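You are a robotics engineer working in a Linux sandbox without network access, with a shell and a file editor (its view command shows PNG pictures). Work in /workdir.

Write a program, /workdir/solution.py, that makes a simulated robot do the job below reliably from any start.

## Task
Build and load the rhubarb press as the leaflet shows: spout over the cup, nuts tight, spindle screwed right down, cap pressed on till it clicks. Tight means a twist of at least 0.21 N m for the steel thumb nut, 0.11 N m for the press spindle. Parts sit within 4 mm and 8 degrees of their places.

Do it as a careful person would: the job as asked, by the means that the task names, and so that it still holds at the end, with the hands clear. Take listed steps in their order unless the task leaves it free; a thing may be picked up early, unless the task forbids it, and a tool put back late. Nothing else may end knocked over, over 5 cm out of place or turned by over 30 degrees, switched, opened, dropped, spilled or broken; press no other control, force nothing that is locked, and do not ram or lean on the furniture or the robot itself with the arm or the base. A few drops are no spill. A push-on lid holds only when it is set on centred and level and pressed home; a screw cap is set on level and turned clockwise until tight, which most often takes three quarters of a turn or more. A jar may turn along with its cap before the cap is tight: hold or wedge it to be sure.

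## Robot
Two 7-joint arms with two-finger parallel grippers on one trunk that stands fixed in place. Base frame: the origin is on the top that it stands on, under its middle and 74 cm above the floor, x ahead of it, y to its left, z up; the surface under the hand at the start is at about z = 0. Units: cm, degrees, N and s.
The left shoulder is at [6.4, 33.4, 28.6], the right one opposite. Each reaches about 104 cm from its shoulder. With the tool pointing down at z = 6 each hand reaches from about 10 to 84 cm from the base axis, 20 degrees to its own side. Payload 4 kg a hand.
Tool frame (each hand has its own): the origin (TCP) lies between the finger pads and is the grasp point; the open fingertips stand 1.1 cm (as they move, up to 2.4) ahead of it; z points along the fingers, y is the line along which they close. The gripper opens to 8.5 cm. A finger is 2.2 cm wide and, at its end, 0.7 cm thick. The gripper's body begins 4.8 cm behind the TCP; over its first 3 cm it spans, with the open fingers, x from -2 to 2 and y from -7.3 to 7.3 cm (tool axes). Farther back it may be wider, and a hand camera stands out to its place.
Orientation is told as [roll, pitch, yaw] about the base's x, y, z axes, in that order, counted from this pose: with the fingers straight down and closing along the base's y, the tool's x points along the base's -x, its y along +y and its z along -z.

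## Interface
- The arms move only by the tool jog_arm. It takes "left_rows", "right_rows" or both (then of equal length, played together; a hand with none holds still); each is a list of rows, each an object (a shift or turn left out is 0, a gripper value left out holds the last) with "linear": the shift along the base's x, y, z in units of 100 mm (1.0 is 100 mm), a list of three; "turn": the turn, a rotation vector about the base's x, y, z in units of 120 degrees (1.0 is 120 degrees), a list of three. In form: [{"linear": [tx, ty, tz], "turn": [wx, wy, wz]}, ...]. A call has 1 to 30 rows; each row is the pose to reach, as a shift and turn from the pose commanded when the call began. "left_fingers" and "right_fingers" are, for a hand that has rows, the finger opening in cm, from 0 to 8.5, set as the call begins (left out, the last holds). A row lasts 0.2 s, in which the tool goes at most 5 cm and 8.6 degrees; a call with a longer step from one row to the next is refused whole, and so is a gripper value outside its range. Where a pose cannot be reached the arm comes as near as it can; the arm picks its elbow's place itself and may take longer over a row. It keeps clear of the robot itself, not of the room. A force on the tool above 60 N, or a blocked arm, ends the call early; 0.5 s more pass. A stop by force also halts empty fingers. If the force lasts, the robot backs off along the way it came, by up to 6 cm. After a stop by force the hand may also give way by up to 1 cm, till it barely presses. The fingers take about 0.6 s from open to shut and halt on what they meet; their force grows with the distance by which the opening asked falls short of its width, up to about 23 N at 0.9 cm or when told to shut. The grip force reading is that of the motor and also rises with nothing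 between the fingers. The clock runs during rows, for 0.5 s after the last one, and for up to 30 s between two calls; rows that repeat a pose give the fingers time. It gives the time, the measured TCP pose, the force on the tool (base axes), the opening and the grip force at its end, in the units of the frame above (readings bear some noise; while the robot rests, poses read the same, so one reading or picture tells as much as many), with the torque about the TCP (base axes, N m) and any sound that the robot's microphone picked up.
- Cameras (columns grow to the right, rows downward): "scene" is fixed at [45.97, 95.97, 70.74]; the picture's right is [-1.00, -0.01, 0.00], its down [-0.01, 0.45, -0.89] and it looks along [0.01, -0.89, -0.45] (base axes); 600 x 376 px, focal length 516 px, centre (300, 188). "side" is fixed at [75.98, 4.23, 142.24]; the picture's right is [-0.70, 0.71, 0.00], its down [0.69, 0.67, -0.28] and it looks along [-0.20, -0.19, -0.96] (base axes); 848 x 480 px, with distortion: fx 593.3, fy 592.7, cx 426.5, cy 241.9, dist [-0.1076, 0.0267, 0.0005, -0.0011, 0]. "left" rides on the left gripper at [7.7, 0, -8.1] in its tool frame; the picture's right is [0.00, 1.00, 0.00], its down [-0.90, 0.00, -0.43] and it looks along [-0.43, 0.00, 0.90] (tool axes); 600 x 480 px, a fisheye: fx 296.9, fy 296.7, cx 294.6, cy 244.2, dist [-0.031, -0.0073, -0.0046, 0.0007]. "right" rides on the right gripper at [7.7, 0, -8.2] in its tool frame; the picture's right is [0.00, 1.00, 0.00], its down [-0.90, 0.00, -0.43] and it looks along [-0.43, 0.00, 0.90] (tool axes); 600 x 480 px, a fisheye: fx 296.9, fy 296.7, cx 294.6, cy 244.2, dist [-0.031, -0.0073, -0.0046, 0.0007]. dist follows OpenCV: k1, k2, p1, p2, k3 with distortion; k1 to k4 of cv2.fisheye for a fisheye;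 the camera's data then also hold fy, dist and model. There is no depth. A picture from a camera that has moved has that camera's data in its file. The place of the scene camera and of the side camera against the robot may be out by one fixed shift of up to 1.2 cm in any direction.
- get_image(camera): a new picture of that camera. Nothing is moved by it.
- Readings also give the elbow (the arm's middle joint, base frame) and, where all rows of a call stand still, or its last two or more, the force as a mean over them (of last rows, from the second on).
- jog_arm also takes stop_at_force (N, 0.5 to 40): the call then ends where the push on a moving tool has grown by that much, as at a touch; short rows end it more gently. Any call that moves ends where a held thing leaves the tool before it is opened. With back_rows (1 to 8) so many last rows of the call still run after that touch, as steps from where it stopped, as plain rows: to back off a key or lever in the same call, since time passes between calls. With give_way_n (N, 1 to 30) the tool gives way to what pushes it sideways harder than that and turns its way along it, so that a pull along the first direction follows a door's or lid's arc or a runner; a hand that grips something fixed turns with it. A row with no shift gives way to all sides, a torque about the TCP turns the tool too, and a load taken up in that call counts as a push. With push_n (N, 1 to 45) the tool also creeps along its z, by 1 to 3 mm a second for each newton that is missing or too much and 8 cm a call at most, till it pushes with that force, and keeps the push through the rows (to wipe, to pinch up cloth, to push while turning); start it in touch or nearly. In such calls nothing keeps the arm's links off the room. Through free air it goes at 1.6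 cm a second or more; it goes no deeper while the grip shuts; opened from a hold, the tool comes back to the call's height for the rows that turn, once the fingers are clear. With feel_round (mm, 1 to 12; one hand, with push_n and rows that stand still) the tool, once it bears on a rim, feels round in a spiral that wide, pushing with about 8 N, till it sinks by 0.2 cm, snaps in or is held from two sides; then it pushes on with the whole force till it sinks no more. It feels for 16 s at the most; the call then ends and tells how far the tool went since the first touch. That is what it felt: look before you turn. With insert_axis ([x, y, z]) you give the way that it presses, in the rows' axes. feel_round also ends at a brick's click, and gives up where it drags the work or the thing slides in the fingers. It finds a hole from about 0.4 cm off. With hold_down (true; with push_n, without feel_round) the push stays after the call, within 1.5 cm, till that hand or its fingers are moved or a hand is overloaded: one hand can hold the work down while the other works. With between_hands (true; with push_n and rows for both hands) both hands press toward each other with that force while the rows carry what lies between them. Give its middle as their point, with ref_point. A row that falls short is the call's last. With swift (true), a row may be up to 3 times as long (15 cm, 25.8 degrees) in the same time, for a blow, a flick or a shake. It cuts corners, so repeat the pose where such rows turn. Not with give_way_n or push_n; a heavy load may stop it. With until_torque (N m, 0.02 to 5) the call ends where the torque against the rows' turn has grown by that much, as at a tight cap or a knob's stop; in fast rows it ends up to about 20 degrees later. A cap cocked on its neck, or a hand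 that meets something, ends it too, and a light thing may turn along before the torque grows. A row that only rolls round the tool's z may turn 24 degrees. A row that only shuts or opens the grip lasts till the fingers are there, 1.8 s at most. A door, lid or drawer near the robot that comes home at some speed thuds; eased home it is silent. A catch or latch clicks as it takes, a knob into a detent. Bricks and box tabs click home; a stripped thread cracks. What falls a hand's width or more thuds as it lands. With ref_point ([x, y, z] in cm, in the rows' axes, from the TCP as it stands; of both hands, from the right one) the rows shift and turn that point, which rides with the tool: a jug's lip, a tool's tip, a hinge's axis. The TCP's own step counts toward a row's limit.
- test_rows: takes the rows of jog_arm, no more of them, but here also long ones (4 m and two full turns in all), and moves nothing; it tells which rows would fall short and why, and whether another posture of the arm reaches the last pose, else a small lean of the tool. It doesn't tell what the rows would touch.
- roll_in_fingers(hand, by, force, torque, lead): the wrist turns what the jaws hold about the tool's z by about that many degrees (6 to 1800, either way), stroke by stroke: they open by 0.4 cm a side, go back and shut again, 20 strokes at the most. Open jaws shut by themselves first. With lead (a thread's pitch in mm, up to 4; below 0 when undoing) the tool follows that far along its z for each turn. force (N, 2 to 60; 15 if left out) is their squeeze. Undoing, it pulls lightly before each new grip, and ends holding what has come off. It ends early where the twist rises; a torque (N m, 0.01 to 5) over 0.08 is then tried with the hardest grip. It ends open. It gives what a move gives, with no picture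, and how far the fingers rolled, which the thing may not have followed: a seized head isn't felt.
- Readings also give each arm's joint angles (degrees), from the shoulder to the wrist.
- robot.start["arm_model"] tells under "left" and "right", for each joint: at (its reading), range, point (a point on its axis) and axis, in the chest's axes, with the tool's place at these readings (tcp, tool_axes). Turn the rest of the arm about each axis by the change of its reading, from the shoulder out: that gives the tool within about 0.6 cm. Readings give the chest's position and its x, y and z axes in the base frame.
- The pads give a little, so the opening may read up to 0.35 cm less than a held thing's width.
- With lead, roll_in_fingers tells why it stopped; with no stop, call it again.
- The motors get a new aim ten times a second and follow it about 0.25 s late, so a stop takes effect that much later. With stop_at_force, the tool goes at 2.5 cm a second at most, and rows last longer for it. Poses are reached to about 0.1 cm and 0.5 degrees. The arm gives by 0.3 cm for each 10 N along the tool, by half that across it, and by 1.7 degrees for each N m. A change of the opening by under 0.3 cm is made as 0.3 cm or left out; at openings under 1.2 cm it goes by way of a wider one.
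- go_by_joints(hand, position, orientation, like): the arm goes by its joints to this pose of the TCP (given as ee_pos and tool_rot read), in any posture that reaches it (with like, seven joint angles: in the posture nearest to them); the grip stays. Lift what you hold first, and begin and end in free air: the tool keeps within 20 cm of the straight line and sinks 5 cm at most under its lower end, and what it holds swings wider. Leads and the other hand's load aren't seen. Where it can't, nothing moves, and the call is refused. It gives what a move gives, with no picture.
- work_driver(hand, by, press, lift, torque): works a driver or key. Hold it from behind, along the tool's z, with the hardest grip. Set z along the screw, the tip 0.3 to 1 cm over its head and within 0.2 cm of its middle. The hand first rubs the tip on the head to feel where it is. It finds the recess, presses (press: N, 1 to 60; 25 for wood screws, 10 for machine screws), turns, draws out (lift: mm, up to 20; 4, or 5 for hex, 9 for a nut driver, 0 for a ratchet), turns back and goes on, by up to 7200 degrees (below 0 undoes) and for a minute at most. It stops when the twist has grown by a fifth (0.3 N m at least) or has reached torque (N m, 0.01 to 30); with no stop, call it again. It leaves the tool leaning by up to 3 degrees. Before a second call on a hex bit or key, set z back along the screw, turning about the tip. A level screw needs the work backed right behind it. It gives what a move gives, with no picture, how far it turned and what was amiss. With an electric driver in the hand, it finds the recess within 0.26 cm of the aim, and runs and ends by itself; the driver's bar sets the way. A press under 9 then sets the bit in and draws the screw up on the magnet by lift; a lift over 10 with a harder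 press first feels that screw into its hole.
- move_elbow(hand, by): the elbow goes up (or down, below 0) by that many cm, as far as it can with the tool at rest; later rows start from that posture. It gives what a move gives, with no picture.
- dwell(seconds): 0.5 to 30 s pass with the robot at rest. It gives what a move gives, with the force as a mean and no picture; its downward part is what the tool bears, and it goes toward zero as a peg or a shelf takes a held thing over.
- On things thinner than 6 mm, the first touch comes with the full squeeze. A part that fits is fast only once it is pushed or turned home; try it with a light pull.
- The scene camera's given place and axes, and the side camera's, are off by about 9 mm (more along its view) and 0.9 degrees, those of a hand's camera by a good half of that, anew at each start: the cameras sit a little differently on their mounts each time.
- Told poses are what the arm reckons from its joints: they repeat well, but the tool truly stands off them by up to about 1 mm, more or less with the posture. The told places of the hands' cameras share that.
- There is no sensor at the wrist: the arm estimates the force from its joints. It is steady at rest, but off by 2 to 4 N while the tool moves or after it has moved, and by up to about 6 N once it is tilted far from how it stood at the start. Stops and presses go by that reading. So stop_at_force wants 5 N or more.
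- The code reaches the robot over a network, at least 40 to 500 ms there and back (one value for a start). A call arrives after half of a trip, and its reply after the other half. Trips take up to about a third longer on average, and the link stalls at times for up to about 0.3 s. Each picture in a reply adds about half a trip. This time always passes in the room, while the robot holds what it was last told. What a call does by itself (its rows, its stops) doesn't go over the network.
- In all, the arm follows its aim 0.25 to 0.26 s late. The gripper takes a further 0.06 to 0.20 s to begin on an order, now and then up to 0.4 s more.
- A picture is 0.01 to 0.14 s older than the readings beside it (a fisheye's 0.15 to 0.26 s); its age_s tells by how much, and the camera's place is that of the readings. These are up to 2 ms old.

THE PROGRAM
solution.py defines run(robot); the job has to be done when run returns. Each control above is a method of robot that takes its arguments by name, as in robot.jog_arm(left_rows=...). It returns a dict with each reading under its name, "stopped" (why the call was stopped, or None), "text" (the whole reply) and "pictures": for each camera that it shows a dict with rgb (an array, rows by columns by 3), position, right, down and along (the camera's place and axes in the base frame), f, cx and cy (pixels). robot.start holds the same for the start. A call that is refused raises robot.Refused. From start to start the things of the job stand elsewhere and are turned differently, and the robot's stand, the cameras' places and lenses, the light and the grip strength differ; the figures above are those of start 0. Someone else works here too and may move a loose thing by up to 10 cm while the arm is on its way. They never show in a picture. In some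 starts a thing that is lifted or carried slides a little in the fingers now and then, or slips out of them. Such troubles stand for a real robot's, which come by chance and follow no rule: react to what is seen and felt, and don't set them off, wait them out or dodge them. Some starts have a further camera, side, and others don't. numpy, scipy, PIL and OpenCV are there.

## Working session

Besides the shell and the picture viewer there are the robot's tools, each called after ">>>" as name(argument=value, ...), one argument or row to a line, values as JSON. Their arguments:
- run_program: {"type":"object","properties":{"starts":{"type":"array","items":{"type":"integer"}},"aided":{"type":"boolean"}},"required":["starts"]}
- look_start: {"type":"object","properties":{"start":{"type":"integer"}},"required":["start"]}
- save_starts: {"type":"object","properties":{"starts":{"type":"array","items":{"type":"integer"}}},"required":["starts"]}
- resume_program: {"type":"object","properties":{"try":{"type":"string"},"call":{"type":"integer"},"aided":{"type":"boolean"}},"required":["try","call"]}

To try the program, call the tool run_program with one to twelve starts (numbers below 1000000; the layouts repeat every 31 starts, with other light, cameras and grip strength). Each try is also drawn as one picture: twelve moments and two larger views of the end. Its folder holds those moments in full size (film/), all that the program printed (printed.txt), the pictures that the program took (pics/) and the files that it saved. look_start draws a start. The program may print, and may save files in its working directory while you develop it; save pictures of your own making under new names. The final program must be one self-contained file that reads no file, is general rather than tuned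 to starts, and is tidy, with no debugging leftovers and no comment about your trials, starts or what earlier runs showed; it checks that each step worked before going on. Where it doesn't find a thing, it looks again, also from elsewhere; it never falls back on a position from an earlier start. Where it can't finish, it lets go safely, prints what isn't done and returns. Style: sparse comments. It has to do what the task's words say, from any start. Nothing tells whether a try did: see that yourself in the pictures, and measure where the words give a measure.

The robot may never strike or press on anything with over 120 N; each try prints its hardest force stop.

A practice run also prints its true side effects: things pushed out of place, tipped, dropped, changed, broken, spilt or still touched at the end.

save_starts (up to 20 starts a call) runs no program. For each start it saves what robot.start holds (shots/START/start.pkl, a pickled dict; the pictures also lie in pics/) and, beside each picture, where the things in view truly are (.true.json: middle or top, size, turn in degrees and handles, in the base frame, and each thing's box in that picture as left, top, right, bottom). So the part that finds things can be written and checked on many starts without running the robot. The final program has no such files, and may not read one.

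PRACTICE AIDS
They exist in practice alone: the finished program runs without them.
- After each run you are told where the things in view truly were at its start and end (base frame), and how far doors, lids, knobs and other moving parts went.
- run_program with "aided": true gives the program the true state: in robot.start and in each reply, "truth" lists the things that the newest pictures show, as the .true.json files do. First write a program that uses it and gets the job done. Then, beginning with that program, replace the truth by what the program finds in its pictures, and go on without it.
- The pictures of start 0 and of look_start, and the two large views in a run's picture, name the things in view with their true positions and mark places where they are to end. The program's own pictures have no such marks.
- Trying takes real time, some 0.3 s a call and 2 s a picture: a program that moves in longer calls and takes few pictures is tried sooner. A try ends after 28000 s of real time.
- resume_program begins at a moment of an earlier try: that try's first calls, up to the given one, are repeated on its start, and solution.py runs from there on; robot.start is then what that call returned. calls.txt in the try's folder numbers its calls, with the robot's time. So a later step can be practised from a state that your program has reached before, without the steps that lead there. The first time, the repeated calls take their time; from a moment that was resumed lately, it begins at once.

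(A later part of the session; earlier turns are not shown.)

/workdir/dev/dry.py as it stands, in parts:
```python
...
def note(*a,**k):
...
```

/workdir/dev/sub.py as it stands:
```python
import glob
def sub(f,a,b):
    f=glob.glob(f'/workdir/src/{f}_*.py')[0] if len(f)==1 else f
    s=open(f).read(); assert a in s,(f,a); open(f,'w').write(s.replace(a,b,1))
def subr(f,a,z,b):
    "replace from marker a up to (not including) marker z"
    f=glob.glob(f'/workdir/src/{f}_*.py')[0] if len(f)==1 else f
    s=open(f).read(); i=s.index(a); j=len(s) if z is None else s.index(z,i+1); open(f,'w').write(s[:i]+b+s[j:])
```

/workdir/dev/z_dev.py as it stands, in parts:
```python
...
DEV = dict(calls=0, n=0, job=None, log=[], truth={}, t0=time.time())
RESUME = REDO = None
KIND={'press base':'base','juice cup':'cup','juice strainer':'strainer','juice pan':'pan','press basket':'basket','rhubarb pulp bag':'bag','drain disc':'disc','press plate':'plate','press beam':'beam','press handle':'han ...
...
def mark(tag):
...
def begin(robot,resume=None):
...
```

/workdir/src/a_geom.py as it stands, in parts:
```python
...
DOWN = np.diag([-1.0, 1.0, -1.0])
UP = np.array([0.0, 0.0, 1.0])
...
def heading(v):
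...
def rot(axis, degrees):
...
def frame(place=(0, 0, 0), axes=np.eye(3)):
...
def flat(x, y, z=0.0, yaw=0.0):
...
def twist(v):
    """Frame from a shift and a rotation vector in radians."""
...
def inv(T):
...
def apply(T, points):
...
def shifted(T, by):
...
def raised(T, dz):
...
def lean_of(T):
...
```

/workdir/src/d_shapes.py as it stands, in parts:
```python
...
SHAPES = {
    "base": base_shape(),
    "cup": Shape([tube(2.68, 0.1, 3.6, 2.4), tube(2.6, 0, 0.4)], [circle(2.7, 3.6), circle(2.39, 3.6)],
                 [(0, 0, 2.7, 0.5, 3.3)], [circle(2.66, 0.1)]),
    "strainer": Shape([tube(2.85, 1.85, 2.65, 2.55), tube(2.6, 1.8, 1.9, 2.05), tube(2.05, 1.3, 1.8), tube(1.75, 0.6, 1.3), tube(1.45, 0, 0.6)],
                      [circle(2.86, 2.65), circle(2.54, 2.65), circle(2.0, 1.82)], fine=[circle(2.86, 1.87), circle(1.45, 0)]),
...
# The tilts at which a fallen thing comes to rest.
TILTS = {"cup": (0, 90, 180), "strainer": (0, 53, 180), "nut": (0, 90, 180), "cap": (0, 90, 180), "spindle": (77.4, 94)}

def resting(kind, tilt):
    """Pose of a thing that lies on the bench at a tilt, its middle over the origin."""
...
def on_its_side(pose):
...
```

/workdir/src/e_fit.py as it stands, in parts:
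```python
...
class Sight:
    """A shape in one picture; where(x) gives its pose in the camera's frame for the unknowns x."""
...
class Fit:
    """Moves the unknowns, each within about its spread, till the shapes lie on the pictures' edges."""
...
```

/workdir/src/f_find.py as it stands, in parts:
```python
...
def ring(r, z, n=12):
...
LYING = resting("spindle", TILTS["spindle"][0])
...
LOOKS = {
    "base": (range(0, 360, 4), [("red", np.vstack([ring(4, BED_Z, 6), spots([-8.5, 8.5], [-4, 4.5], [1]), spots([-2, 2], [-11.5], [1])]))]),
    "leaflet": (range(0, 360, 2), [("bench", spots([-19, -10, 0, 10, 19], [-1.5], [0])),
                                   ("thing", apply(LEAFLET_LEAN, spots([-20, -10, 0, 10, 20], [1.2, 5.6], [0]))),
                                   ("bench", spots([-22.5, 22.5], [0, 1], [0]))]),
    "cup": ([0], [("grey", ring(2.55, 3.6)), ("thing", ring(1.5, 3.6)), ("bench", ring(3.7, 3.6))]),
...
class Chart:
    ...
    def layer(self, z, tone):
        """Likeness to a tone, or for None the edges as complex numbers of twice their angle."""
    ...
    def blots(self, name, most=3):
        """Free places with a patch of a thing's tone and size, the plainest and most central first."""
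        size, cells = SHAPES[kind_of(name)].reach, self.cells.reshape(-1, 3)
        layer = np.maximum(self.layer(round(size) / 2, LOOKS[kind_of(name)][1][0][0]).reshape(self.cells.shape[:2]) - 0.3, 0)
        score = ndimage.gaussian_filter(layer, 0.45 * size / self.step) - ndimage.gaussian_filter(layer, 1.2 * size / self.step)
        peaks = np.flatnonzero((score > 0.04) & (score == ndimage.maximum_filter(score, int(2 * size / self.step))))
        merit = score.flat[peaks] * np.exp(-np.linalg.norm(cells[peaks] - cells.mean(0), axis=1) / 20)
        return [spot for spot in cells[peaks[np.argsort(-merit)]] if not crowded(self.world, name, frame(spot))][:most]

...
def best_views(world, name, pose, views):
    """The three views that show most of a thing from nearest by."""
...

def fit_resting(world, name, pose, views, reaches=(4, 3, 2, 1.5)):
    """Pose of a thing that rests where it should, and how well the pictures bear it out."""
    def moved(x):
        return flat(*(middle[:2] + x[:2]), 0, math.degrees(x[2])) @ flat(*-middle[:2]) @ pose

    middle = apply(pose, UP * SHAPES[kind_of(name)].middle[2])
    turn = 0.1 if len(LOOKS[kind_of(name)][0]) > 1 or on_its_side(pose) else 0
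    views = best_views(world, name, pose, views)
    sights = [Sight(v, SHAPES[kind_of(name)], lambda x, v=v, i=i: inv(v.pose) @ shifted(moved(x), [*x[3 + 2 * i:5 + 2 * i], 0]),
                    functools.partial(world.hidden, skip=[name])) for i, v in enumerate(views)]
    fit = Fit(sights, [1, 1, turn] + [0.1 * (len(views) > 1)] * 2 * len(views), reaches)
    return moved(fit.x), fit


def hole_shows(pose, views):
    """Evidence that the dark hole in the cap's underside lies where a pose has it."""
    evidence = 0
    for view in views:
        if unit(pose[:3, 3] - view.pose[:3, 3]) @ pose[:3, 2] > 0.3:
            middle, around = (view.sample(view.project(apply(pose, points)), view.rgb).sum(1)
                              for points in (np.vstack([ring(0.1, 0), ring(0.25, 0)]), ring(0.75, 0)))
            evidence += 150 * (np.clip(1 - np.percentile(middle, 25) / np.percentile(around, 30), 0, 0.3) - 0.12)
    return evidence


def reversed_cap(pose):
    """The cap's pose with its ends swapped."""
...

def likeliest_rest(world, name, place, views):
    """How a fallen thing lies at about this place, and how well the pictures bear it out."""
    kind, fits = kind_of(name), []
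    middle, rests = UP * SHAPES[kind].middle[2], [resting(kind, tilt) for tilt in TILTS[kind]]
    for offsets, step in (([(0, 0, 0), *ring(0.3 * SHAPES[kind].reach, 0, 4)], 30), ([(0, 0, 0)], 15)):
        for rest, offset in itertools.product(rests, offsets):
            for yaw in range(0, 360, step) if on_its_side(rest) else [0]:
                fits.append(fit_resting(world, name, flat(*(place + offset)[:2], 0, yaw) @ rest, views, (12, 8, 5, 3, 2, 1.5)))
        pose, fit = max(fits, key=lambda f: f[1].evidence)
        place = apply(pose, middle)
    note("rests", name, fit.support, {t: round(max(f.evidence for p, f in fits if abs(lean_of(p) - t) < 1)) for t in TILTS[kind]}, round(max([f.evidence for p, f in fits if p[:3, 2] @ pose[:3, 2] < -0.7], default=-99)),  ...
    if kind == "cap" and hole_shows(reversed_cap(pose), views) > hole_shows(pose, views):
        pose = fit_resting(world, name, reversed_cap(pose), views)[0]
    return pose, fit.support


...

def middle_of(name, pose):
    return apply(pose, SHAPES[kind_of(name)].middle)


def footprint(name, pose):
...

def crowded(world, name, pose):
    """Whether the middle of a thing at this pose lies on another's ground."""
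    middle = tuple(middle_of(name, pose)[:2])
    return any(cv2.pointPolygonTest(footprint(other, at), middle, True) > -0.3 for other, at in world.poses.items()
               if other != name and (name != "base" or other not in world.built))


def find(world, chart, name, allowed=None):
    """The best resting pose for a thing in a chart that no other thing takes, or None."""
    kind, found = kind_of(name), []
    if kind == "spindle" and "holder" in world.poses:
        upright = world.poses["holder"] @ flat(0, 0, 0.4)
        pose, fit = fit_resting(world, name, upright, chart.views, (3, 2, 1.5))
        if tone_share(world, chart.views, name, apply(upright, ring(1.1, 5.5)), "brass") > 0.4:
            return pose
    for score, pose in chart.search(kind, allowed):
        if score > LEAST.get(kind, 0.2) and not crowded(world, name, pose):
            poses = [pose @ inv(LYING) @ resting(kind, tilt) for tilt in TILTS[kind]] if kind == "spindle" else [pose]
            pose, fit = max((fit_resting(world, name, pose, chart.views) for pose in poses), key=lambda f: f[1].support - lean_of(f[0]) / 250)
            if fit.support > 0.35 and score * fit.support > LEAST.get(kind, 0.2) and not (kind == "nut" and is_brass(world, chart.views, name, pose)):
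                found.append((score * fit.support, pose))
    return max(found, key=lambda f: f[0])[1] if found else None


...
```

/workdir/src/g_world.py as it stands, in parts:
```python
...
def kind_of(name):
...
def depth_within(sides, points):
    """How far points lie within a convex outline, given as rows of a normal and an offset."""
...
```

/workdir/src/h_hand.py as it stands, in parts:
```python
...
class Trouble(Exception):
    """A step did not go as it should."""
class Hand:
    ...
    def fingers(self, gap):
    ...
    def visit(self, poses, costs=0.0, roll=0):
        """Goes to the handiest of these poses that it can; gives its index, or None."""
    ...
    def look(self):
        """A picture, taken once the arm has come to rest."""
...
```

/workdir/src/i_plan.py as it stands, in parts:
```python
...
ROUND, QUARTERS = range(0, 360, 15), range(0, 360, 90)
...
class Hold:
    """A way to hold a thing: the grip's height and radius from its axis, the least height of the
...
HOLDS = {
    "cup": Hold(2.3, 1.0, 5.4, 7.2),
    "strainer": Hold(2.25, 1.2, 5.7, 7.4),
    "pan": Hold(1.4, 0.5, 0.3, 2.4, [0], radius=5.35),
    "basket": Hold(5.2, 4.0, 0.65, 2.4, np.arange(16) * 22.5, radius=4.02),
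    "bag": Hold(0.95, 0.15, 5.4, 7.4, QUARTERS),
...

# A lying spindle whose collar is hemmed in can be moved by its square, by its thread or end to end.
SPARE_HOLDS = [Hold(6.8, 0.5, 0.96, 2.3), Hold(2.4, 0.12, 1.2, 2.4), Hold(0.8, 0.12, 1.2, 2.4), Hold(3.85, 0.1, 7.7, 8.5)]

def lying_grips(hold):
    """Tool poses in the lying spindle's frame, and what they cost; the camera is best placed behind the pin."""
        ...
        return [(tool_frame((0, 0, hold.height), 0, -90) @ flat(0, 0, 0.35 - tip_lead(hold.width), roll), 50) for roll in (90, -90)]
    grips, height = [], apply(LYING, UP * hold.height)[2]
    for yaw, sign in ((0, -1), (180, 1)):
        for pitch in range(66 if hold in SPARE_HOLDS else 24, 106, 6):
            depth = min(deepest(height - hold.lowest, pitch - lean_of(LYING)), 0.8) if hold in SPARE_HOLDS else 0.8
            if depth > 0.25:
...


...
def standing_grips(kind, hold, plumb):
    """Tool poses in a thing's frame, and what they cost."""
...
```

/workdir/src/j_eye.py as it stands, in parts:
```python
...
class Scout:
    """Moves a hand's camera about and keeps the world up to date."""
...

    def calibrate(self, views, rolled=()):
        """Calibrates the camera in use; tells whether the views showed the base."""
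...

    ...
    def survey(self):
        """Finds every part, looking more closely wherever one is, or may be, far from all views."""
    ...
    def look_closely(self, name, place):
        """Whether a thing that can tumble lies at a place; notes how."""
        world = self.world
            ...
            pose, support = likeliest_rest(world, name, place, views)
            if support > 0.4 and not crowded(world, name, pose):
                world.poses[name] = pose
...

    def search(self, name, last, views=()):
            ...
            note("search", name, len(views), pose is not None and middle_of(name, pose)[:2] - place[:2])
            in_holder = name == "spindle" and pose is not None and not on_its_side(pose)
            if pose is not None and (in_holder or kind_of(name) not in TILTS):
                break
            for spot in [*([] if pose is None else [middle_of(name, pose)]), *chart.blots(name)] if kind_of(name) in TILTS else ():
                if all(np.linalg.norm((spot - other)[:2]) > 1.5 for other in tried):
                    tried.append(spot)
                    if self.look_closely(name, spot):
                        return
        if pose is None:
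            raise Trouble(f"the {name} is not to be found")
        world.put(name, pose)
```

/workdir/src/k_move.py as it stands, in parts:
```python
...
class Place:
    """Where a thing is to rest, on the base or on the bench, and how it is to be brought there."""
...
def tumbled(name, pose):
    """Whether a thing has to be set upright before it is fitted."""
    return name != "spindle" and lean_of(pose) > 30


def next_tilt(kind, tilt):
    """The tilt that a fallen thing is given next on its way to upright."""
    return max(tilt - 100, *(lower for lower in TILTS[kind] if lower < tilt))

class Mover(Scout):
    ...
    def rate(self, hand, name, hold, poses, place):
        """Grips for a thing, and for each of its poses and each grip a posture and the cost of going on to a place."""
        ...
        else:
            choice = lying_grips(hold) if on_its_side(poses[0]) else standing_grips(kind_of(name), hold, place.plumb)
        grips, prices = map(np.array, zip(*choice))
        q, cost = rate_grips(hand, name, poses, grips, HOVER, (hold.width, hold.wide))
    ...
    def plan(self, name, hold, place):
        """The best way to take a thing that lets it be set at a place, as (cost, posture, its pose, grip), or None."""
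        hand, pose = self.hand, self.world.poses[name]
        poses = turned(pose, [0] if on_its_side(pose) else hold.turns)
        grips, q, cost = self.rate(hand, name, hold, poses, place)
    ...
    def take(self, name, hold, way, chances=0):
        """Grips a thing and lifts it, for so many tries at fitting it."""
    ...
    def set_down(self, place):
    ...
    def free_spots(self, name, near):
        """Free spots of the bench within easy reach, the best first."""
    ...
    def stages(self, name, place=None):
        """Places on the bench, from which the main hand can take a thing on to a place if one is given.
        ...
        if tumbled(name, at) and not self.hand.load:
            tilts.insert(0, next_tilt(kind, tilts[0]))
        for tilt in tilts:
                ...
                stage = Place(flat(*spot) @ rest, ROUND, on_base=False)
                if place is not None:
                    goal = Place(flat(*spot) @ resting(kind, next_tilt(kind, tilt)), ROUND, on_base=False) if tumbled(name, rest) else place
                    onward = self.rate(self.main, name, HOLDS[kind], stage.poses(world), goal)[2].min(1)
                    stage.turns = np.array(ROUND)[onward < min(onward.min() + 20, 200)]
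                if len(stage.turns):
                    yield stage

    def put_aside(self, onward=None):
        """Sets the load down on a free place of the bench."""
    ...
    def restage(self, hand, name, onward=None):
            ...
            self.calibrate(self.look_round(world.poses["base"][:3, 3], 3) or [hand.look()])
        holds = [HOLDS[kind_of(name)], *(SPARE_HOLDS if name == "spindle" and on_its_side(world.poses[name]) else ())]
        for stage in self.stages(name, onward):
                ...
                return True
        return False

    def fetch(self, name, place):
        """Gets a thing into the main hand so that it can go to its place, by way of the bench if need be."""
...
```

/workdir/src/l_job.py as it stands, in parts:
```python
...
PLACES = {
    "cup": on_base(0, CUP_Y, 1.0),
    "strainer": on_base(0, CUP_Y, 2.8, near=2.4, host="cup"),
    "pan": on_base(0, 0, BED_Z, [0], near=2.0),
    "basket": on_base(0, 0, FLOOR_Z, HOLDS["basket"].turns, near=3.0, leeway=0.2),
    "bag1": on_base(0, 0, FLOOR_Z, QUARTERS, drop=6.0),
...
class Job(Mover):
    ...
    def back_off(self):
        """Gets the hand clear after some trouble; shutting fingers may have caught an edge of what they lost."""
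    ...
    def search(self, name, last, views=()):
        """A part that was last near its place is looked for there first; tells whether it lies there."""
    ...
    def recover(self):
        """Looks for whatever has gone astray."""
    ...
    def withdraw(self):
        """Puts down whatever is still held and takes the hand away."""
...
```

View /workdir/pics/m1.png

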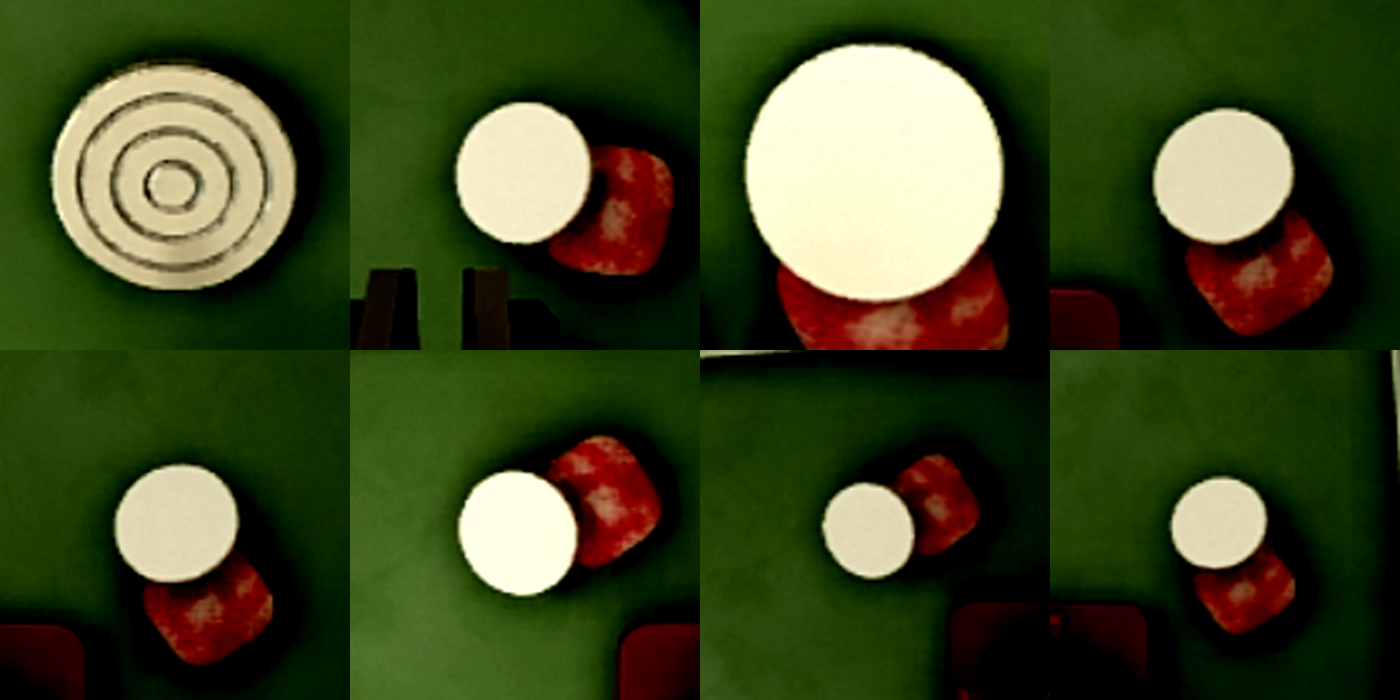

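```bash
cd /workdir; cp -r src src_054; cat src/a_geom.py | sed -n 18,104p; python - <<'E'
import sys; sys.path.insert(0,'dev')
from sub import *
sub('d','''TILTS = {"cup": (0, 90, 180), "strainer": (0, 53, 180), "nut": (0, 90, 180), "cap": (0, 90, 180), "spindle": (77.4, 94)}''',
'''TILTS = {"cup": (0, 90, 180), "strainer": (0, 53, 180), "disc": (0, 90, 180), "plate": (0, 140, 180),
         "nut": (0, 90, 180), "cap": (0, 90, 180), "spindle": (77.4, 94)}''')
subr('f','def fit_resting(','def hole_shows','''def fit_resting(world, name, pose, views, reaches=(4, 3, 2, 1.5), loose=False):
    """Pose of a thing that keeps its height and tilt unless it is loose, and how well the pictures bear it out."""
    def moved(x):
        return frame(middle) @ twist(x[:6]) @ frame(-middle) @ pose

    middle = apply(pose, UP * SHAPES[kind_of(name)].middle[2])
    turn = 0.1 if len(LOOKS[kind_of(name)][0]) > 1 or lean_of(pose) % 175 > 5 else 0
    views = best_views(world, name, pose, views)
    sights = [Sight(v, SHAPES[kind_of(name)], lambda x, v=v, i=i: inv(v.pose) @ shifted(moved(x), [*x[6 + 2 * i:8 + 2 * i], 0]),
                    functools.partial(world.hidden, skip=[name])) for i, v in enumerate(views)]
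    fit = Fit(sights, [1, 1, loose, 0.15 * loose, 0.15 * loose, turn] + [0.1 * (len(views) > 1)] * 2 * len(views), reaches)
    return moved(fit.x), fit


''')
subr('f','def likeliest_rest(','def calibrate','''def propped(name, pose):
    """Poses like this one in which a thing lies on another, or leans on it."""
    cloud, middle = SHAPES[kind_of(name)].cloud, middle_of(name, pose)
    poses = [raised(pose, dz) for dz in (0, 0.9, 1.8)]
    for axis in np.vstack([ring(0.2, 0, 6), ring(0.45, 0, 8)]):
        leaning = frame(middle) @ twist([0, 0, 0, *axis]) @ frame(-middle) @ pose
        poses.append(raised(leaning, -apply(leaning, cloud)[:, 2].min()))
    return poses


def likeliest_rest(world, name, place, views):
    """How a fallen thing lies at about this place, and how well the pictures bear it out."""
    def likeliest(starts, loose=False):
        return max((fit_resting(world, name, start, views, (12, 8, 5, 3, 2, 1.5), loose) for start in starts), key=lambda f: f[1].evidence)

    def yaws(rest, step):
        return range(0, 360, 15 * step) if on_its_side(rest) else LOOKS[kind][0][::step * step]

    kind, spot = kind_of(name), place
    rests, offsets = [resting(kind, tilt) for tilt in TILTS.get(kind, [0])], [(0, 0, 0), *ring(0.3 * SHAPES[kind].reach, 0, 4)]
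    rough = likeliest(flat(*(spot + offset)[:2], 0, yaw) @ rest for rest in rests for offset in offsets for yaw in yaws(rest, 2))[0]
    place = apply(rough, UP * SHAPES[kind].middle[2])
    fits = [likeliest(flat(*place[:2], 0, yaw) @ rest for yaw in yaws(rest, 1)) for rest in rests]
    pose, fit = max([*fits, likeliest([rough])], key=lambda f: f[1].evidence)
    starts = [start for rest, _ in fits for start in (rest, shifted(rest, (spot - middle_of(name, rest)) * [1, 1, 0]))]
    leaning, free = likeliest((pose for start in starts for pose in propped(name, start)), loose=True)
    note("rests", name, fit.support, [round(f.evidence) for _, f in fits], "free", free.support, round(free.evidence), lean_of(leaning), apply(leaning, SHAPES[kind].cloud)[:, 2].min(), middle_of(name, leaning), dev=(fit.sights[0].view, free))
    if free.evidence > max(1.3 * fit.evidence, 0) + 12 and apply(leaning, SHAPES[kind].cloud)[:, 2].min() > -0.3:
        pose, fit = leaning, free
        if kind in TILTS:
            pose = frame(pose[:3, 3], rot("z", heading(pose[:3, 2])) @ rot("y", lean_of(pose)))
    if kind == "cap" and hole_shows(reversed_cap(pose), views) > hole_shows(pose, views):
        pose = fit_resting(world, name, reversed_cap(pose), views)[0]
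    return pose, fit.support


''')
subr('f','def crowded(','def find(','''def crowded(world, name, pose, alike=False):
    """Whether the middle of a thing at this pose lies on another's ground, or with alike on that of one of its own tone."""
    middle = tuple(middle_of(name, pose)[:2])
    others = [other for other in world.poses if other != name and (name != "base" or other not in world.built)]
    return any(cv2.pointPolygonTest(footprint(other, world.poses[other]), middle, True) > -0.3 for other in others
               if not alike or other == "leaflet" or tone_of(other) == tone_of(name))


''')
sub('f','''def middle_of(name, pose):''','''def tone_of(name):
    return LOOKS[kind_of(name)][1][0][0]


def middle_of(name, pose):''')
sub('f','self.layer(round(size) / 2, LOOKS[kind_of(name)][1][0][0])','self.layer(min(round(size) / 2, 2), tone_of(name))')
sub('f','if not crowded(self.world, name, frame(spot))]','if not crowded(self.world, name, frame(spot), alike=True)]')
sub('f','"""Free places with a patch','"""Places with a patch')
sub('j','"""Whether a thing that can tumble lies at a place; notes how."""','"""Whether a part lies at a place; notes how."""')
sub('j','not crowded(world, name, pose):','not crowded(world, name, pose, alike=True):')
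subr('j','            in_holder = name ==','        if pose is None:\n            raise Trouble(f"the {name} is not to be found")','''            in_holder = name == "spindle" and pose is not None and not on_its_side(pose)
            if kind_of(name) in HOLDS and not in_holder:
                for spot in [*([] if pose is None else [middle_of(name, pose)]), *chart.blots(name)]:
                    if all(np.linalg.norm((spot - other)[:2]) > 1.5 for other in tried):
                        tried.append(spot)
                        if self.look_closely(name, spot):
                            return
            if pose is not None and (in_holder or kind_of(name) not in TILTS):
                break
''')
subr('i','# A lying spindle whose collar','def lying_grips','''# A lying spindle whose collar is hemmed in can be moved by its square, by its thread or end to end; an upturned plate by its rim.
SPARE_HOLDS = {
    "spindle": [Hold(6.8, 0.5, 0.96, 2.3), Hold(2.4, 0.12, 1.2, 2.4), Hold(0.8, 0.12, 1.2, 2.4), Hold(3.85, 0.1, 7.7, 8.5)],
    "plate": [Hold(0.5, 0.1, 7.1, 8.5)],
}


def holds_for(name, pose):
    return [HOLDS[kind_of(name)], *(SPARE_HOLDS.get(name, ()) if lean_of(pose) > 30 else ())]


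''')
sub('i','''    grips, height = [], apply(LYING, UP * hold.height)[2]''','''    grips, height, spare = [], apply(LYING, UP * hold.height)[2], hold is not HOLDS["spindle"]''')
sub('i','66 if hold in SPARE_HOLDS else 24','66 if spare else 24')
sub('i','0.8) if hold in SPARE_HOLDS else 0.8','0.8) if spare else 0.8')
sub('k','''    return name != "spindle" and lean_of(pose) > 30''','''    return kind_of(name) in TILTS and name != "spindle" and lean_of(pose) > 30''')
sub('k','if lower < tilt))','if lower < tilt - 20))')
sub('k','''        else:
            choice = lying_grips(hold) if on_its_side(poses[0]) else standing_grips(kind_of(name), hold, place.plumb)''','''        elif name == "spindle" and on_its_side(poses[0]):
            choice = lying_grips(hold)
        else:
            choice = standing_grips(kind_of(name), hold, place.plumb)''')
sub('k','[0] if on_its_side(pose) else hold.turns','[0] if on_its_side(pose) and kind_of(name) in TILTS else hold.turns')
sub('k','tilts.insert(0, next_tilt(kind, tilts[0]))','tilts.insert(0, next_tilt(kind, lean_of(at)))')
subr('k','                if place is not None:\n                    goal = Place','                    stage.turns =','''                if place is not None:
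                    hold, goal = HOLDS[kind], place
                    if tumbled(name, rest):
                        hold, goal = holds_for(name, rest)[-1], Place(flat(*spot) @ resting(kind, next_tilt(kind, tilt)), ROUND, on_base=False)
                    onward = self.rate(self.main, name, hold, stage.poses(world), goal)[2].min(1)
''')
subr('k','        holds = [HOLDS[kind_of(name)], *(SPARE','        return False\n\n    def fetch','''        pose = world.poses[name]
        for stage in self.stages(name, onward):
            ways = [(hold, self.plan(name, hold, stage)) for hold in holds_for(name, pose)]
            hold, way = min(ways, key=lambda pair: pair[1][0] if pair[1] else np.inf)
            if way:
                note("stage", hand.side, name, hold.height, stage.rest[:2, 3], way[0], lean_of(way[2] @ way[3] @ frame(axes=DOWN)), lean_of(pose), lean_of(stage.rest))
                self.take(name, hold, way)
                self.set_down(stage)
                if tumbled(name, pose):
                    self.search(name, world.poses[name])
                return True
''')
E
cat dev/tum.py; cat dev/build.sh; cat dev/drop.py
```

```text
DOWN = np.diag([-1.0, 1.0, -1.0])
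UP = np.array([0.0, 0.0, 1.0])


def unit(v):
    v = np.asarray(v, float)
    return v / np.maximum(np.linalg.norm(v, axis=-1, keepdims=True), 1e-12)


def wrap(angle):
    return (angle + 180) % 360 - 180


def heading(v):
    return math.degrees(math.atan2(v[1], v[0]))


def rot(axis, degrees):
    return Rotation.from_rotvec(np.eye(3)["xyz".index(axis)] * degrees, degrees=True).as_matrix()


def frame(place=(0, 0, 0), axes=np.eye(3)):
    T = np.eye(4)
    T[:3, :3], T[:3, 3] = axes, place
    return T


def flat(x, y, z=0.0, yaw=0.0):
    return frame((x, y, z), rot("z", yaw))


def twist(v):
    """Frame from a shift and a rotation vector in radians."""
    return frame(v[:3], Rotation.from_rotvec(v[3:6]).as_matrix())


def inv(T):
    return frame(-T[:3, :3].T @ T[:3, 3], T[:3, :3].T)


def apply(T, points):
    return np.asarray(points, float) @ T[:3, :3].T + T[:3, 3]


def shifted(T, by):
    return frame(T[:3, 3] + by, T[:3, :3])


def raised(T, dz):
    return shifted(T, UP * dz)


def yaw_of(T):
    return heading(T[:3, 0])


def lean_of(T):
    return math.degrees(math.acos(np.clip(T[2, 2], -1, 1)))


def turn_between(A, B):
    return Rotation.from_matrix(B[:3, :3] @ A[:3, :3].T).as_rotvec(degrees=True)


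def apart(A, B):
    return float(np.linalg.norm(A[:2, 3] - B[:2, 3]))


def distances(points, others):
    return np.linalg.norm(np.asarray(points)[:, None, :2] - np.asarray(others)[None, :, :2], axis=2)


def between(A, B, t):
    R = Rotation.from_rotvec(turn_between(A, B) * t, degrees=True).as_matrix()
    return frame(A[:3, 3] + t * (B[:3, 3] - A[:3, 3]), R @ A[:3, :3])


def tool_frame(place, yaw, pitch=0.0):
    """Tool pose whose camera looks toward yaw; a pitch below 0 swings the fingers that way too."""
    return frame(place, rot("z", yaw) @ rot("y", pitch) @ DOWN)


def reading_frame(reply, side):
    R = Rotation.from_euler("xyz", reply[side + "_tool_rot"], degrees=True).as_matrix()
    return frame(reply[side + "_ee_pos"], R @ DOWN)


def tumble(job,name,tilt):
    kind=kind_of(name); W=job.world
    keep=W.poses[name]; W.poses[name]=flat(*keep[:2,3]); st=list(job.stages(name)); W.poses[name]=keep
    for s in st:
        stage=Place(flat(*s.rest[:2,3])@resting(kind,tilt),ROUND,on_base=False)
        way=job.plan(name,HOLDS[kind],stage)
        if way:
            note('tumble',name,tilt,way[0],lean_of(way[2]@way[3]@frame(axes=DOWN)))
            job.take(name,HOLDS[kind],way); job.set_down(stage); return
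    raise Trouble('no tumble')
def tr(job,name):
    job.hand.look(); note('TRUE',[(t['centre'],t['tilt']) for t in DEV['truth'] if KIND.get(t['name'])==kind_of(name)],job.world.poses.get(name,np.eye(4))[:3,3])
    if name in job.world.poses:
        T=job.world.poses[name]; m=apply(T,SHAPES[kind_of(name)].middle); c=min((np.array(t['centre']) for t in DEV['truth'] if KIND.get(t['name'])==kind_of(name)),key=lambda c:np.linalg.norm(c-m))
        if np.linalg.norm(c-m)>.3: job.world.poses[name]=shifted(T,(c-m)*[1,1,0])
Mover.review=lambda s,*a:None
@guarded
def run(robot):
    job=begin(robot,RESUME)
    if not RESUME: job.survey(); mark('survey')
    for name in ('strainer','nut1','cap','cup'):
        try:
            job.search(name,job.world.poses[name][:3,3]); tr(job,name)
            for tilt in TILTS[kind_of(name)][1:]:
                tumble(job,name,tilt); p=apply(job.world.poses[name],SHAPES[kind_of(name)].middle); keep=job.world.poses[name]
                job.look_closely(name,p); job.world.poses[name]=keep
                tr(job,name)
        except Trouble as t:
            note('TROUBLE',name,t); job.back_off()
            if job.hand.load: job.put_aside()
    mark('tumbled')
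#!/bin/bash
cd /workdir; python3 - "$@" <<'PY'
import sys,glob
fs=sorted(glob.glob('src/[a-x]_*.py'))+['dev/z_dev.py']+sys.argv[1:]
open('solution.py','w').write('\n\n\n'.join(open(f).read().strip() for f in fs)+'\n')
PY
python3 -m py_compile solution.py
@guarded
def run(robot):
    job=begin(robot,RESUME); W=job.world; h=job.hand
    def true(p):
        r=job.robot.robot.get_image(camera=h.side); ts=sorted((t for t in r['truth'] if KIND.get(t['name']) in('bag','disc') and np.linalg.norm(np.array(t['centre'])[:2]-p[:2])<5),key=lambda t:t['centre'][2]); return [flat(*t['centre'],t['yaw']) for t in ts]
    spot=np.array([45.6,-53.2,0])
    for name,z in (('bag1',0),('disc',1.8),('bag2',2.7)):
        st=Place(flat(*spot[:2],z),ROUND,on_base=False,plumb=20); job.take(name,HOLDS[kind_of(name)],job.plan(name,HOLDS[kind_of(name)],st)); job.set_down(st)
    yaw0=heading(-h.aim[:3,0]); rng=np.random.default_rng(1); res={}
    B,D,P=true(spot)
    for n in range(16):
        for style in 'AaCc':
            if apart(B,D)>.5 or P[2,3]<3.4: print('restack'); return print(res)
            yaw=yaw0+wrap(yaw_of(P)-yaw0,90); depth=.42 if style in 'AC' else .28
            tool=tool_frame((P[0,3]+rng.normal()*.08,P[1,3]+rng.normal()*.08,2.7+.95-depth+tip_lead(5.4)),yaw+rng.normal())
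            h.slide(tool,fingers=7.4); h.fingers(0); h.slide(raised(tool,1))
            up=raised(tool_frame((*D[:2,3],tool[2,3]),yaw0),3.3); h.slide(up)
            c=(up@inv(tool)@P)[:3,3]
            if style in 'Cc': h.fingers(h.gap-.2)
            h.fingers(6.3 if style in 'Aa' else 7.4)
            D0=D; B,D,P=true(spot); res.setdefault(style,[]).append(f"{10*(P[:3,3]-c)@up[:3,1]:.0f}/{10*apart(D,D0):.0f}")
            if apart(B,D)>.3:
                for T,z,d in ((P,2.7,0),): 
                    t2=tool_frame((*P[:2,3],2.7+.95-.42+tip_lead(5.4)),yaw0+wrap(yaw_of(P)-yaw0,90)); h.slide(t2,fingers=7.4)
                    t3=tool_frame((*D[:2,3],1.8+.2+tip_lead(5.8)),heading(-t2[:3,0])); h.slide(t3); h.fingers(0); h.slide(raised(t3,.3)); h.slide(shifted(t3,[*(B-D)[:2,3],.3])); h.slide(shifted(t3,[*(B-D)[:2,3],0])); h.fingers(7.4); h.slide(raised(h.aim,4)); B,D,P=true(spot)
    for s,v in res.items(): print(s,*v)
```

```bash
cd /workdir; python - <<'E'
import sys; sys.path.insert(0,'dev')
from sub import *
sub('f','lean_of(pose) % 175 > 5','abs(pose[2, 2]) < 0.99')
E
cat > dev/fall.py <<'E'
def true_of(job,name):
    m=middle_of(name,job.world.poses[name]) if name in job.world.poses else middle_of(name,job.astray.get(name,np.eye(4)))
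    ts=[t for t in DEV['truth'] if KIND.get(t['name'])==kind_of(name)]
    if not ts: return 'unseen'
    t=min(ts,key=lambda t:np.linalg.norm(np.array(t['centre'])-m))
    return f"true {t['centre']} t{t['tilt']} err {np.array(t['centre'])-m} est t{lean_of(job.world.poses[name]):.0f}" if name in job.world.poses else f"true {t['centre']} t{t['tilt']}"
_search=Scout.search
def search(s,name,*a):
    try: _search(s,name,*a)
    finally: note('FOUND',name,true_of(s,name))
Scout.search=search
def sabotage(job,name,rng):
    W,h=job.world,job.hand; kind=kind_of(name); B=W.poses['base']
    for _ in range(30):
        mode=rng.choice(['on','on','foot','flip'] if kind in TILTS else ['on','on','foot'])
        a=rng.uniform(0,2*np.pi); d=np.array([np.cos(a),np.sin(a),0])
        if mode=='on':
            o=rng.choice([n for n in W.poses if n not in(name,'base','leaflet','holder') and kind_of(n) in('bag','disc','plate','beam','handle','pan','strainer')])
            p=middle_of(o,W.poses[o])*[1,1,0]+d*(min(SHAPES[kind_of(o)].reach,5)*.55+SHAPES[kind].reach*.35); top=5
        elif mode=='foot': o='base'; p=apply(B,[rng.choice([-1,1])*rng.uniform(6,10),rng.uniform(5,7),0]); top=12
        else: o=''; p=next(job.free_spots(name,B[:3,3])); top=5
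        if depth_within(W.edges,p)<14: continue
        tilt=rng.uniform(70,100) if mode=='flip' else rng.uniform(0,20)
        goals=[frame(p+UP*(top+rng.uniform(2,6)),rot('z',y)@rot('y',tilt*s)@rot('z',y2))@frame(-SHAPES[kind].middle)@inv(h.seat) for y in range(0,360,45) for s in(1,-1) for y2 in ((0,180) if not h.hold.radius else (0,90,180,270))]
        if h.visit(goals,rng.random(len(goals))*60) is not None:
            job.astray[name],h.load=h.pose@h.seat,None; h.fingers(h.gap+1.5); note('DROP',name,mode,o,round(tilt)); return
    raise Trouble('no drop')
@guarded
def run(robot):
    job=begin(robot,RESUME); rng=np.random.default_rng(int(abs(robot.start['left_ee_pos'][0])*100))
    if not RESUME: job.survey(); mark('survey')
    W=job.world
    for name in ORDER:
        place=PLACES[name]; dropped=False
        for job.setbacks in range(9):
            try:
                if job.setbacks: job.recover()
                if name not in W.poses and job.hand.load!=name: job.search(name,W.poses['base'])
                job.fetch(name,place)
                if not dropped:
                    sabotage(job,name,rng); dropped=True; mark('drop'); raise Trouble('dropped')
                job.put_aside(); job.hand.look(); note('OK',name,job.setbacks,true_of(job,name)); break
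            except (Trouble,robot.Refused) as t: note('TROUBLE',name,t)
        else:
            note('FAILED',name); job.astray.pop(name,None); job.back_off()
            if job.hand.load: job.put_aside()
    job.withdraw()
ORDER='disc plate bag1 nut1 beam handle pan cap disc plate strainer basket spindle'.split()
E
dev/build.sh dev/fall.py
```

```text
(no output)
```

>>> run_program(
  starts=[33,40,47,54],
  aided=true,
)

```text
start 33: the program ran to its end; ended at 3552 s after 1410 calls; force stops 0; side effects: none; picture: runs/056_start33/film.png
truly, at the start (base frame, cm): press base middle [55.9, -35.4, 9.2], turned 137.0 degrees; juice cup middle [54.7, -13.8, 1.8], turned -40.0 degrees; juice strainer middle [25.3, -0.8, 1.3], turned 128.0 degrees; juice pan middle [78.1, -44.0, 1.1], turned -26.0 degrees; press basket middle [93.7, -49.8, 2.9], turned -172.0 degrees; rhubarb pulp bag middle [65.1, -49.4, 0.9], turned 127.0 degrees; drain disc middle [73.8, -77.9, 0.5], turned -11.0 degrees; rhubarb pulp bag middle [69.8, -59.7, 0.9], turned 126.0 degrees; press plate middle [60.1, -66.2, 1.4], turned 149.0 degrees; press beam middle [24.9, -16.2, 0.9], turned -137.0 degrees; press handle middle [36.3, -29.7, 0.7], turned 154.0 degrees; steel thumb nut middle [43.3, -19.4, 0.8], turned -35.0 degrees; steel thumb nut middle [43.5, -28.0, 0.8], turned 131.0 degrees; press spindle middle [40.3, -7.7, 1.4], turned 125.0 degrees; spindle cap middle [35.4, 0.2, 0.9], turned 60.0 degrees; rhubarb press leaflet middle [31.9, -49.5, 13.3], turned 134.0 degrees
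truly, at the end (base frame, cm): press base middle [55.9, -35.4, 9.2], turned 137.0 degrees; juice cup middle [54.7, -13.8, 1.8], turned -40.0 degrees; juice strainer middle [22.1, -10.8, 3.5], turned 77.0 degrees; juice pan middle [25.8, -9.1, 1.1], turned -29.0 degrees; press basket middle [53.5, -74.0, 2.9], turned -173.0 degrees; rhubarb pulp bag middle [41.5, -4.9, 0.9], turned 165.0 degrees; drain disc middle [69.5, -30.1, 0.5], turned 156.0 degrees; rhubarb pulp bag middle [20.5, 16.0, 0.9], turned -121.0 degrees; press plate middle [41.6, -83.0, 1.4], turned -63.0 degrees; press beam middle [68.6, -64.9, 0.9], turned -105.0 degrees; press handle middle [14.8, 9.2, 1.1], turned 174.0 degrees; steel thumb nut middle [29.5, 10.0, 0.8], turned -157.0 degrees; steel thumb nut middle [43.5, -28.0, 0.8], turned 131.0 degrees; press spindle middle [56.9, -58.3, 1.4], turned 164.0 degrees; spindle cap middle [51.8, -47.8, 1.1], turned 72.0 degrees

start 40: the program ran to its end; ended at 1675 s after 818 calls; force stops 0; side effects: none; picture: runs/056_start40/film.png
truly, at the start (base frame, cm): press base middle [58.7, -30.3, 9.2], turned 31.0 degrees; juice cup middle [52.0, -14.5, 1.8], turned 135.0 degrees; juice strainer middle [46.0, -4.0, 1.3], turned 175.0 degrees; juice pan middle [74.9, -41.1, 1.1], turned 134.0 degrees; press basket middle [84.5, -54.6, 2.9], turned 137.0 degrees; rhubarb pulp bag middle [70.5, -57.4, 0.9], turned -151.0 degrees; drain disc middle [62.6, -51.7, 0.5], turned 120.0 degrees; rhubarb pulp bag middle [61.3, -69.9, 0.9], turned 64.0 degrees; press plate middle [56.0, -59.0, 1.4], turned 23.0 degrees; press beam middle [17.3, -9.8, 0.9], turned 20.0 degrees; press handle middle [43.8, -49.6, 0.7], turned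 -59.0 degrees; steel thumb nut middle [44.1, -23.1, 0.8], turned 154.0 degrees; steel thumb nut middle [39.6, -26.9, 0.8], turned -21.0 degrees; press spindle middle [40.1, -11.8, 1.4], turned -48.0 degrees; spindle cap middle [28.2, -1.3, 0.9], turned 168.0 degrees; rhubarb press leaflet middle [26.6, -56.8, 13.3], turned 135.0 degrees
truly, at the end (base frame, cm):

start 47: the program ran to its end; ended at 551 s after 275 calls; force stops 0; side effects: none; picture: runs/056_start47/film.png
truly, at the start (base frame, cm): press base middle [53.9, -34.7, 9.2], turned 138.0 degrees; juice cup middle [58.4, -16.9, 1.8], turned 45.0 degrees; juice strainer middle [12.5, -13.4, 1.3], turned 92.0 degrees; juice pan middle [75.3, -41.0, 1.1], turned 137.0 degrees; press basket middle [91.6, -51.4, 2.9], turned 146.0 degrees; rhubarb pulp bag middle [68.1, -71.3, 0.9], turned 84.0 degrees; drain disc middle [78.9, -58.3, 0.5], turned 68.0 degrees; rhubarb pulp bag middle [58.4, -57.5, 0.9], turned 39.0 degrees; press plate middle [42.0, -47.5, 1.4], turned 175.0 degrees; press beam middle [28.9, 0.2, 0.9], turned 40.0 degrees; press handle middle [50.5, -10.0, 0.7], turned 165.0 degrees; steel thumb nut middle [34.2, -23.6, 0.8], turned 136.0 degrees; steel thumb nut middle [35.0, -32.3, 0.8], turned 50.0 degrees; press spindle middle [42.9, -17.2, 1.4], turned -82.0 degrees; spindle cap middle [39.3, 1.4, 0.9], turned -113.0 degrees; rhubarb press leaflet middle [33.2, -63.3, 13.3], turned 137.0 degrees
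truly, at the end (base frame, cm): press base middle [53.9, -34.7, 9.2], turned 138.0 degrees; juice cup middle [58.4, -16.9, 1.8], turned 45.0 degrees; juice strainer middle [15.0, -7.0, 1.3], turned 73.0 degrees; juice pan middle [75.3, -41.0, 1.1], turned 137.0 degrees; press basket middle [91.6, -51.4, 2.9], turned 146.0 degrees; rhubarb pulp bag middle [68.1, -71.3, 0.9], turned 84.0 degrees; drain disc middle [24.6, 10.9, 0.5], turned 12.0 degrees; rhubarb pulp bag middle [13.1, -16.0, 0.9], turned 55.0 degrees; press plate middle [12.5, 16.7, 1.4], turned -63.0 degrees; press beam middle [28.9, 0.2, 0.9], turned 40.0 degrees; press handle middle [50.5, -10.0, 0.7], turned 165.0 degrees; steel thumb nut middle [34.2, -23.6, 0.8], turned 136.0 degrees; steel thumb nut middle [35.0, -32.3, 0.8], turned 50.0 degrees; press spindle middle [42.9, -17.2, 1.4], turned -82.0 degrees; spindle cap middle [39.3, 1.4, 0.9], turned -113.0 degrees
the left arm finds no way to fold up
the left arm finds no way to fold up
the left arm finds no way to fold up

start 54: the program ran to its end; ended at 2217 s after 919 calls; force stops 0; side effects: pr beam was dropped, not set down; pr spindle was dropped, not set down; pr pan was dropped, not set down; pr nut was dropped, not set down; picture: runs/056_start54/film.png
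truly, at the start (base frame, cm): press base middle [33.5, -62.1, 9.2], turned 94.0 degrees; juice cup middle [48.3, -59.3, 1.8], turned -92.0 degrees; juice strainer middle [50.4, -69.7, 1.3], turned -91.0 degrees; juice pan middle [45.7, -82.8, 1.1], turned 78.0 degrees; press basket middle [38.5, -97.3, 2.9], turned 1.0 degrees; rhubarb pulp bag middle [16.5, -64.1, 0.9], turned -66.0 degrees; drain disc middle [27.3, -85.7, 0.5], turned 107.0 degrees; rhubarb pulp bag middle [21.1, -94.7, 0.9], turned -160.0 degrees; press plate middle [16.9, -73.9, 1.4], turned -173.0 degrees; press beam middle [39.1, -21.3, 0.9], turned -130.0 degrees; press handle middle [21.6, -45.5, 0.7], turned -159.0 degrees; steel thumb nut middle [40.6, -45.3, 0.8], turned -11.0 degrees; steel thumb nut middle [33.7, -43.6, 0.8], turned 79.0 degrees; press spindle middle [24.0, -31.4, 1.4], turned 141.0 degrees; spindle cap middle [48.5, -34.7, 0.9], turned -81.0 degrees; rhubarb press leaflet middle [-0.5, -61.3, 13.3], turned 93.0 degrees
truly, at the end (base frame, cm): press base middle [33.5, -62.1, 9.2], turned 94.0 degrees; juice cup middle [48.3, -59.3, 1.8], turned -92.0 degrees; juice strainer middle [26.9, -83.4, 1.3], turned -103.0 degrees; juice pan middle [42.1, -81.7, 1.1], turned 5.0 degrees; press basket middle [39.0, 6.7, 2.9], turned 89.0 degrees; rhubarb pulp bag middle [22.4, -53.6, 1.6], turned 0.0 degrees; drain disc middle [16.6, -62.5, 0.5], turned -63.0 degrees; rhubarb pulp bag middle [42.0, -26.3, 0.9], turned 0.0 degrees; press plate middle [30.0, -5.2, 1.4], turned 147.0 degrees; press beam middle [18.0, 6.7, 0.9], turned 180.0 degrees; press handle middle [15.1, -92.3, 0.7], turned 47.0 degrees; steel thumb nut middle [40.6, -45.3, 0.8], turned -11.0 degrees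; steel thumb nut middle [48.0, -2.4, 0.8], turned 128.0 degrees; press spindle middle [17.0, -80.1, 1.4], turned -84.0 degrees; spindle cap middle [28.7, -54.0, 1.9], turned 127.0 degrees
```

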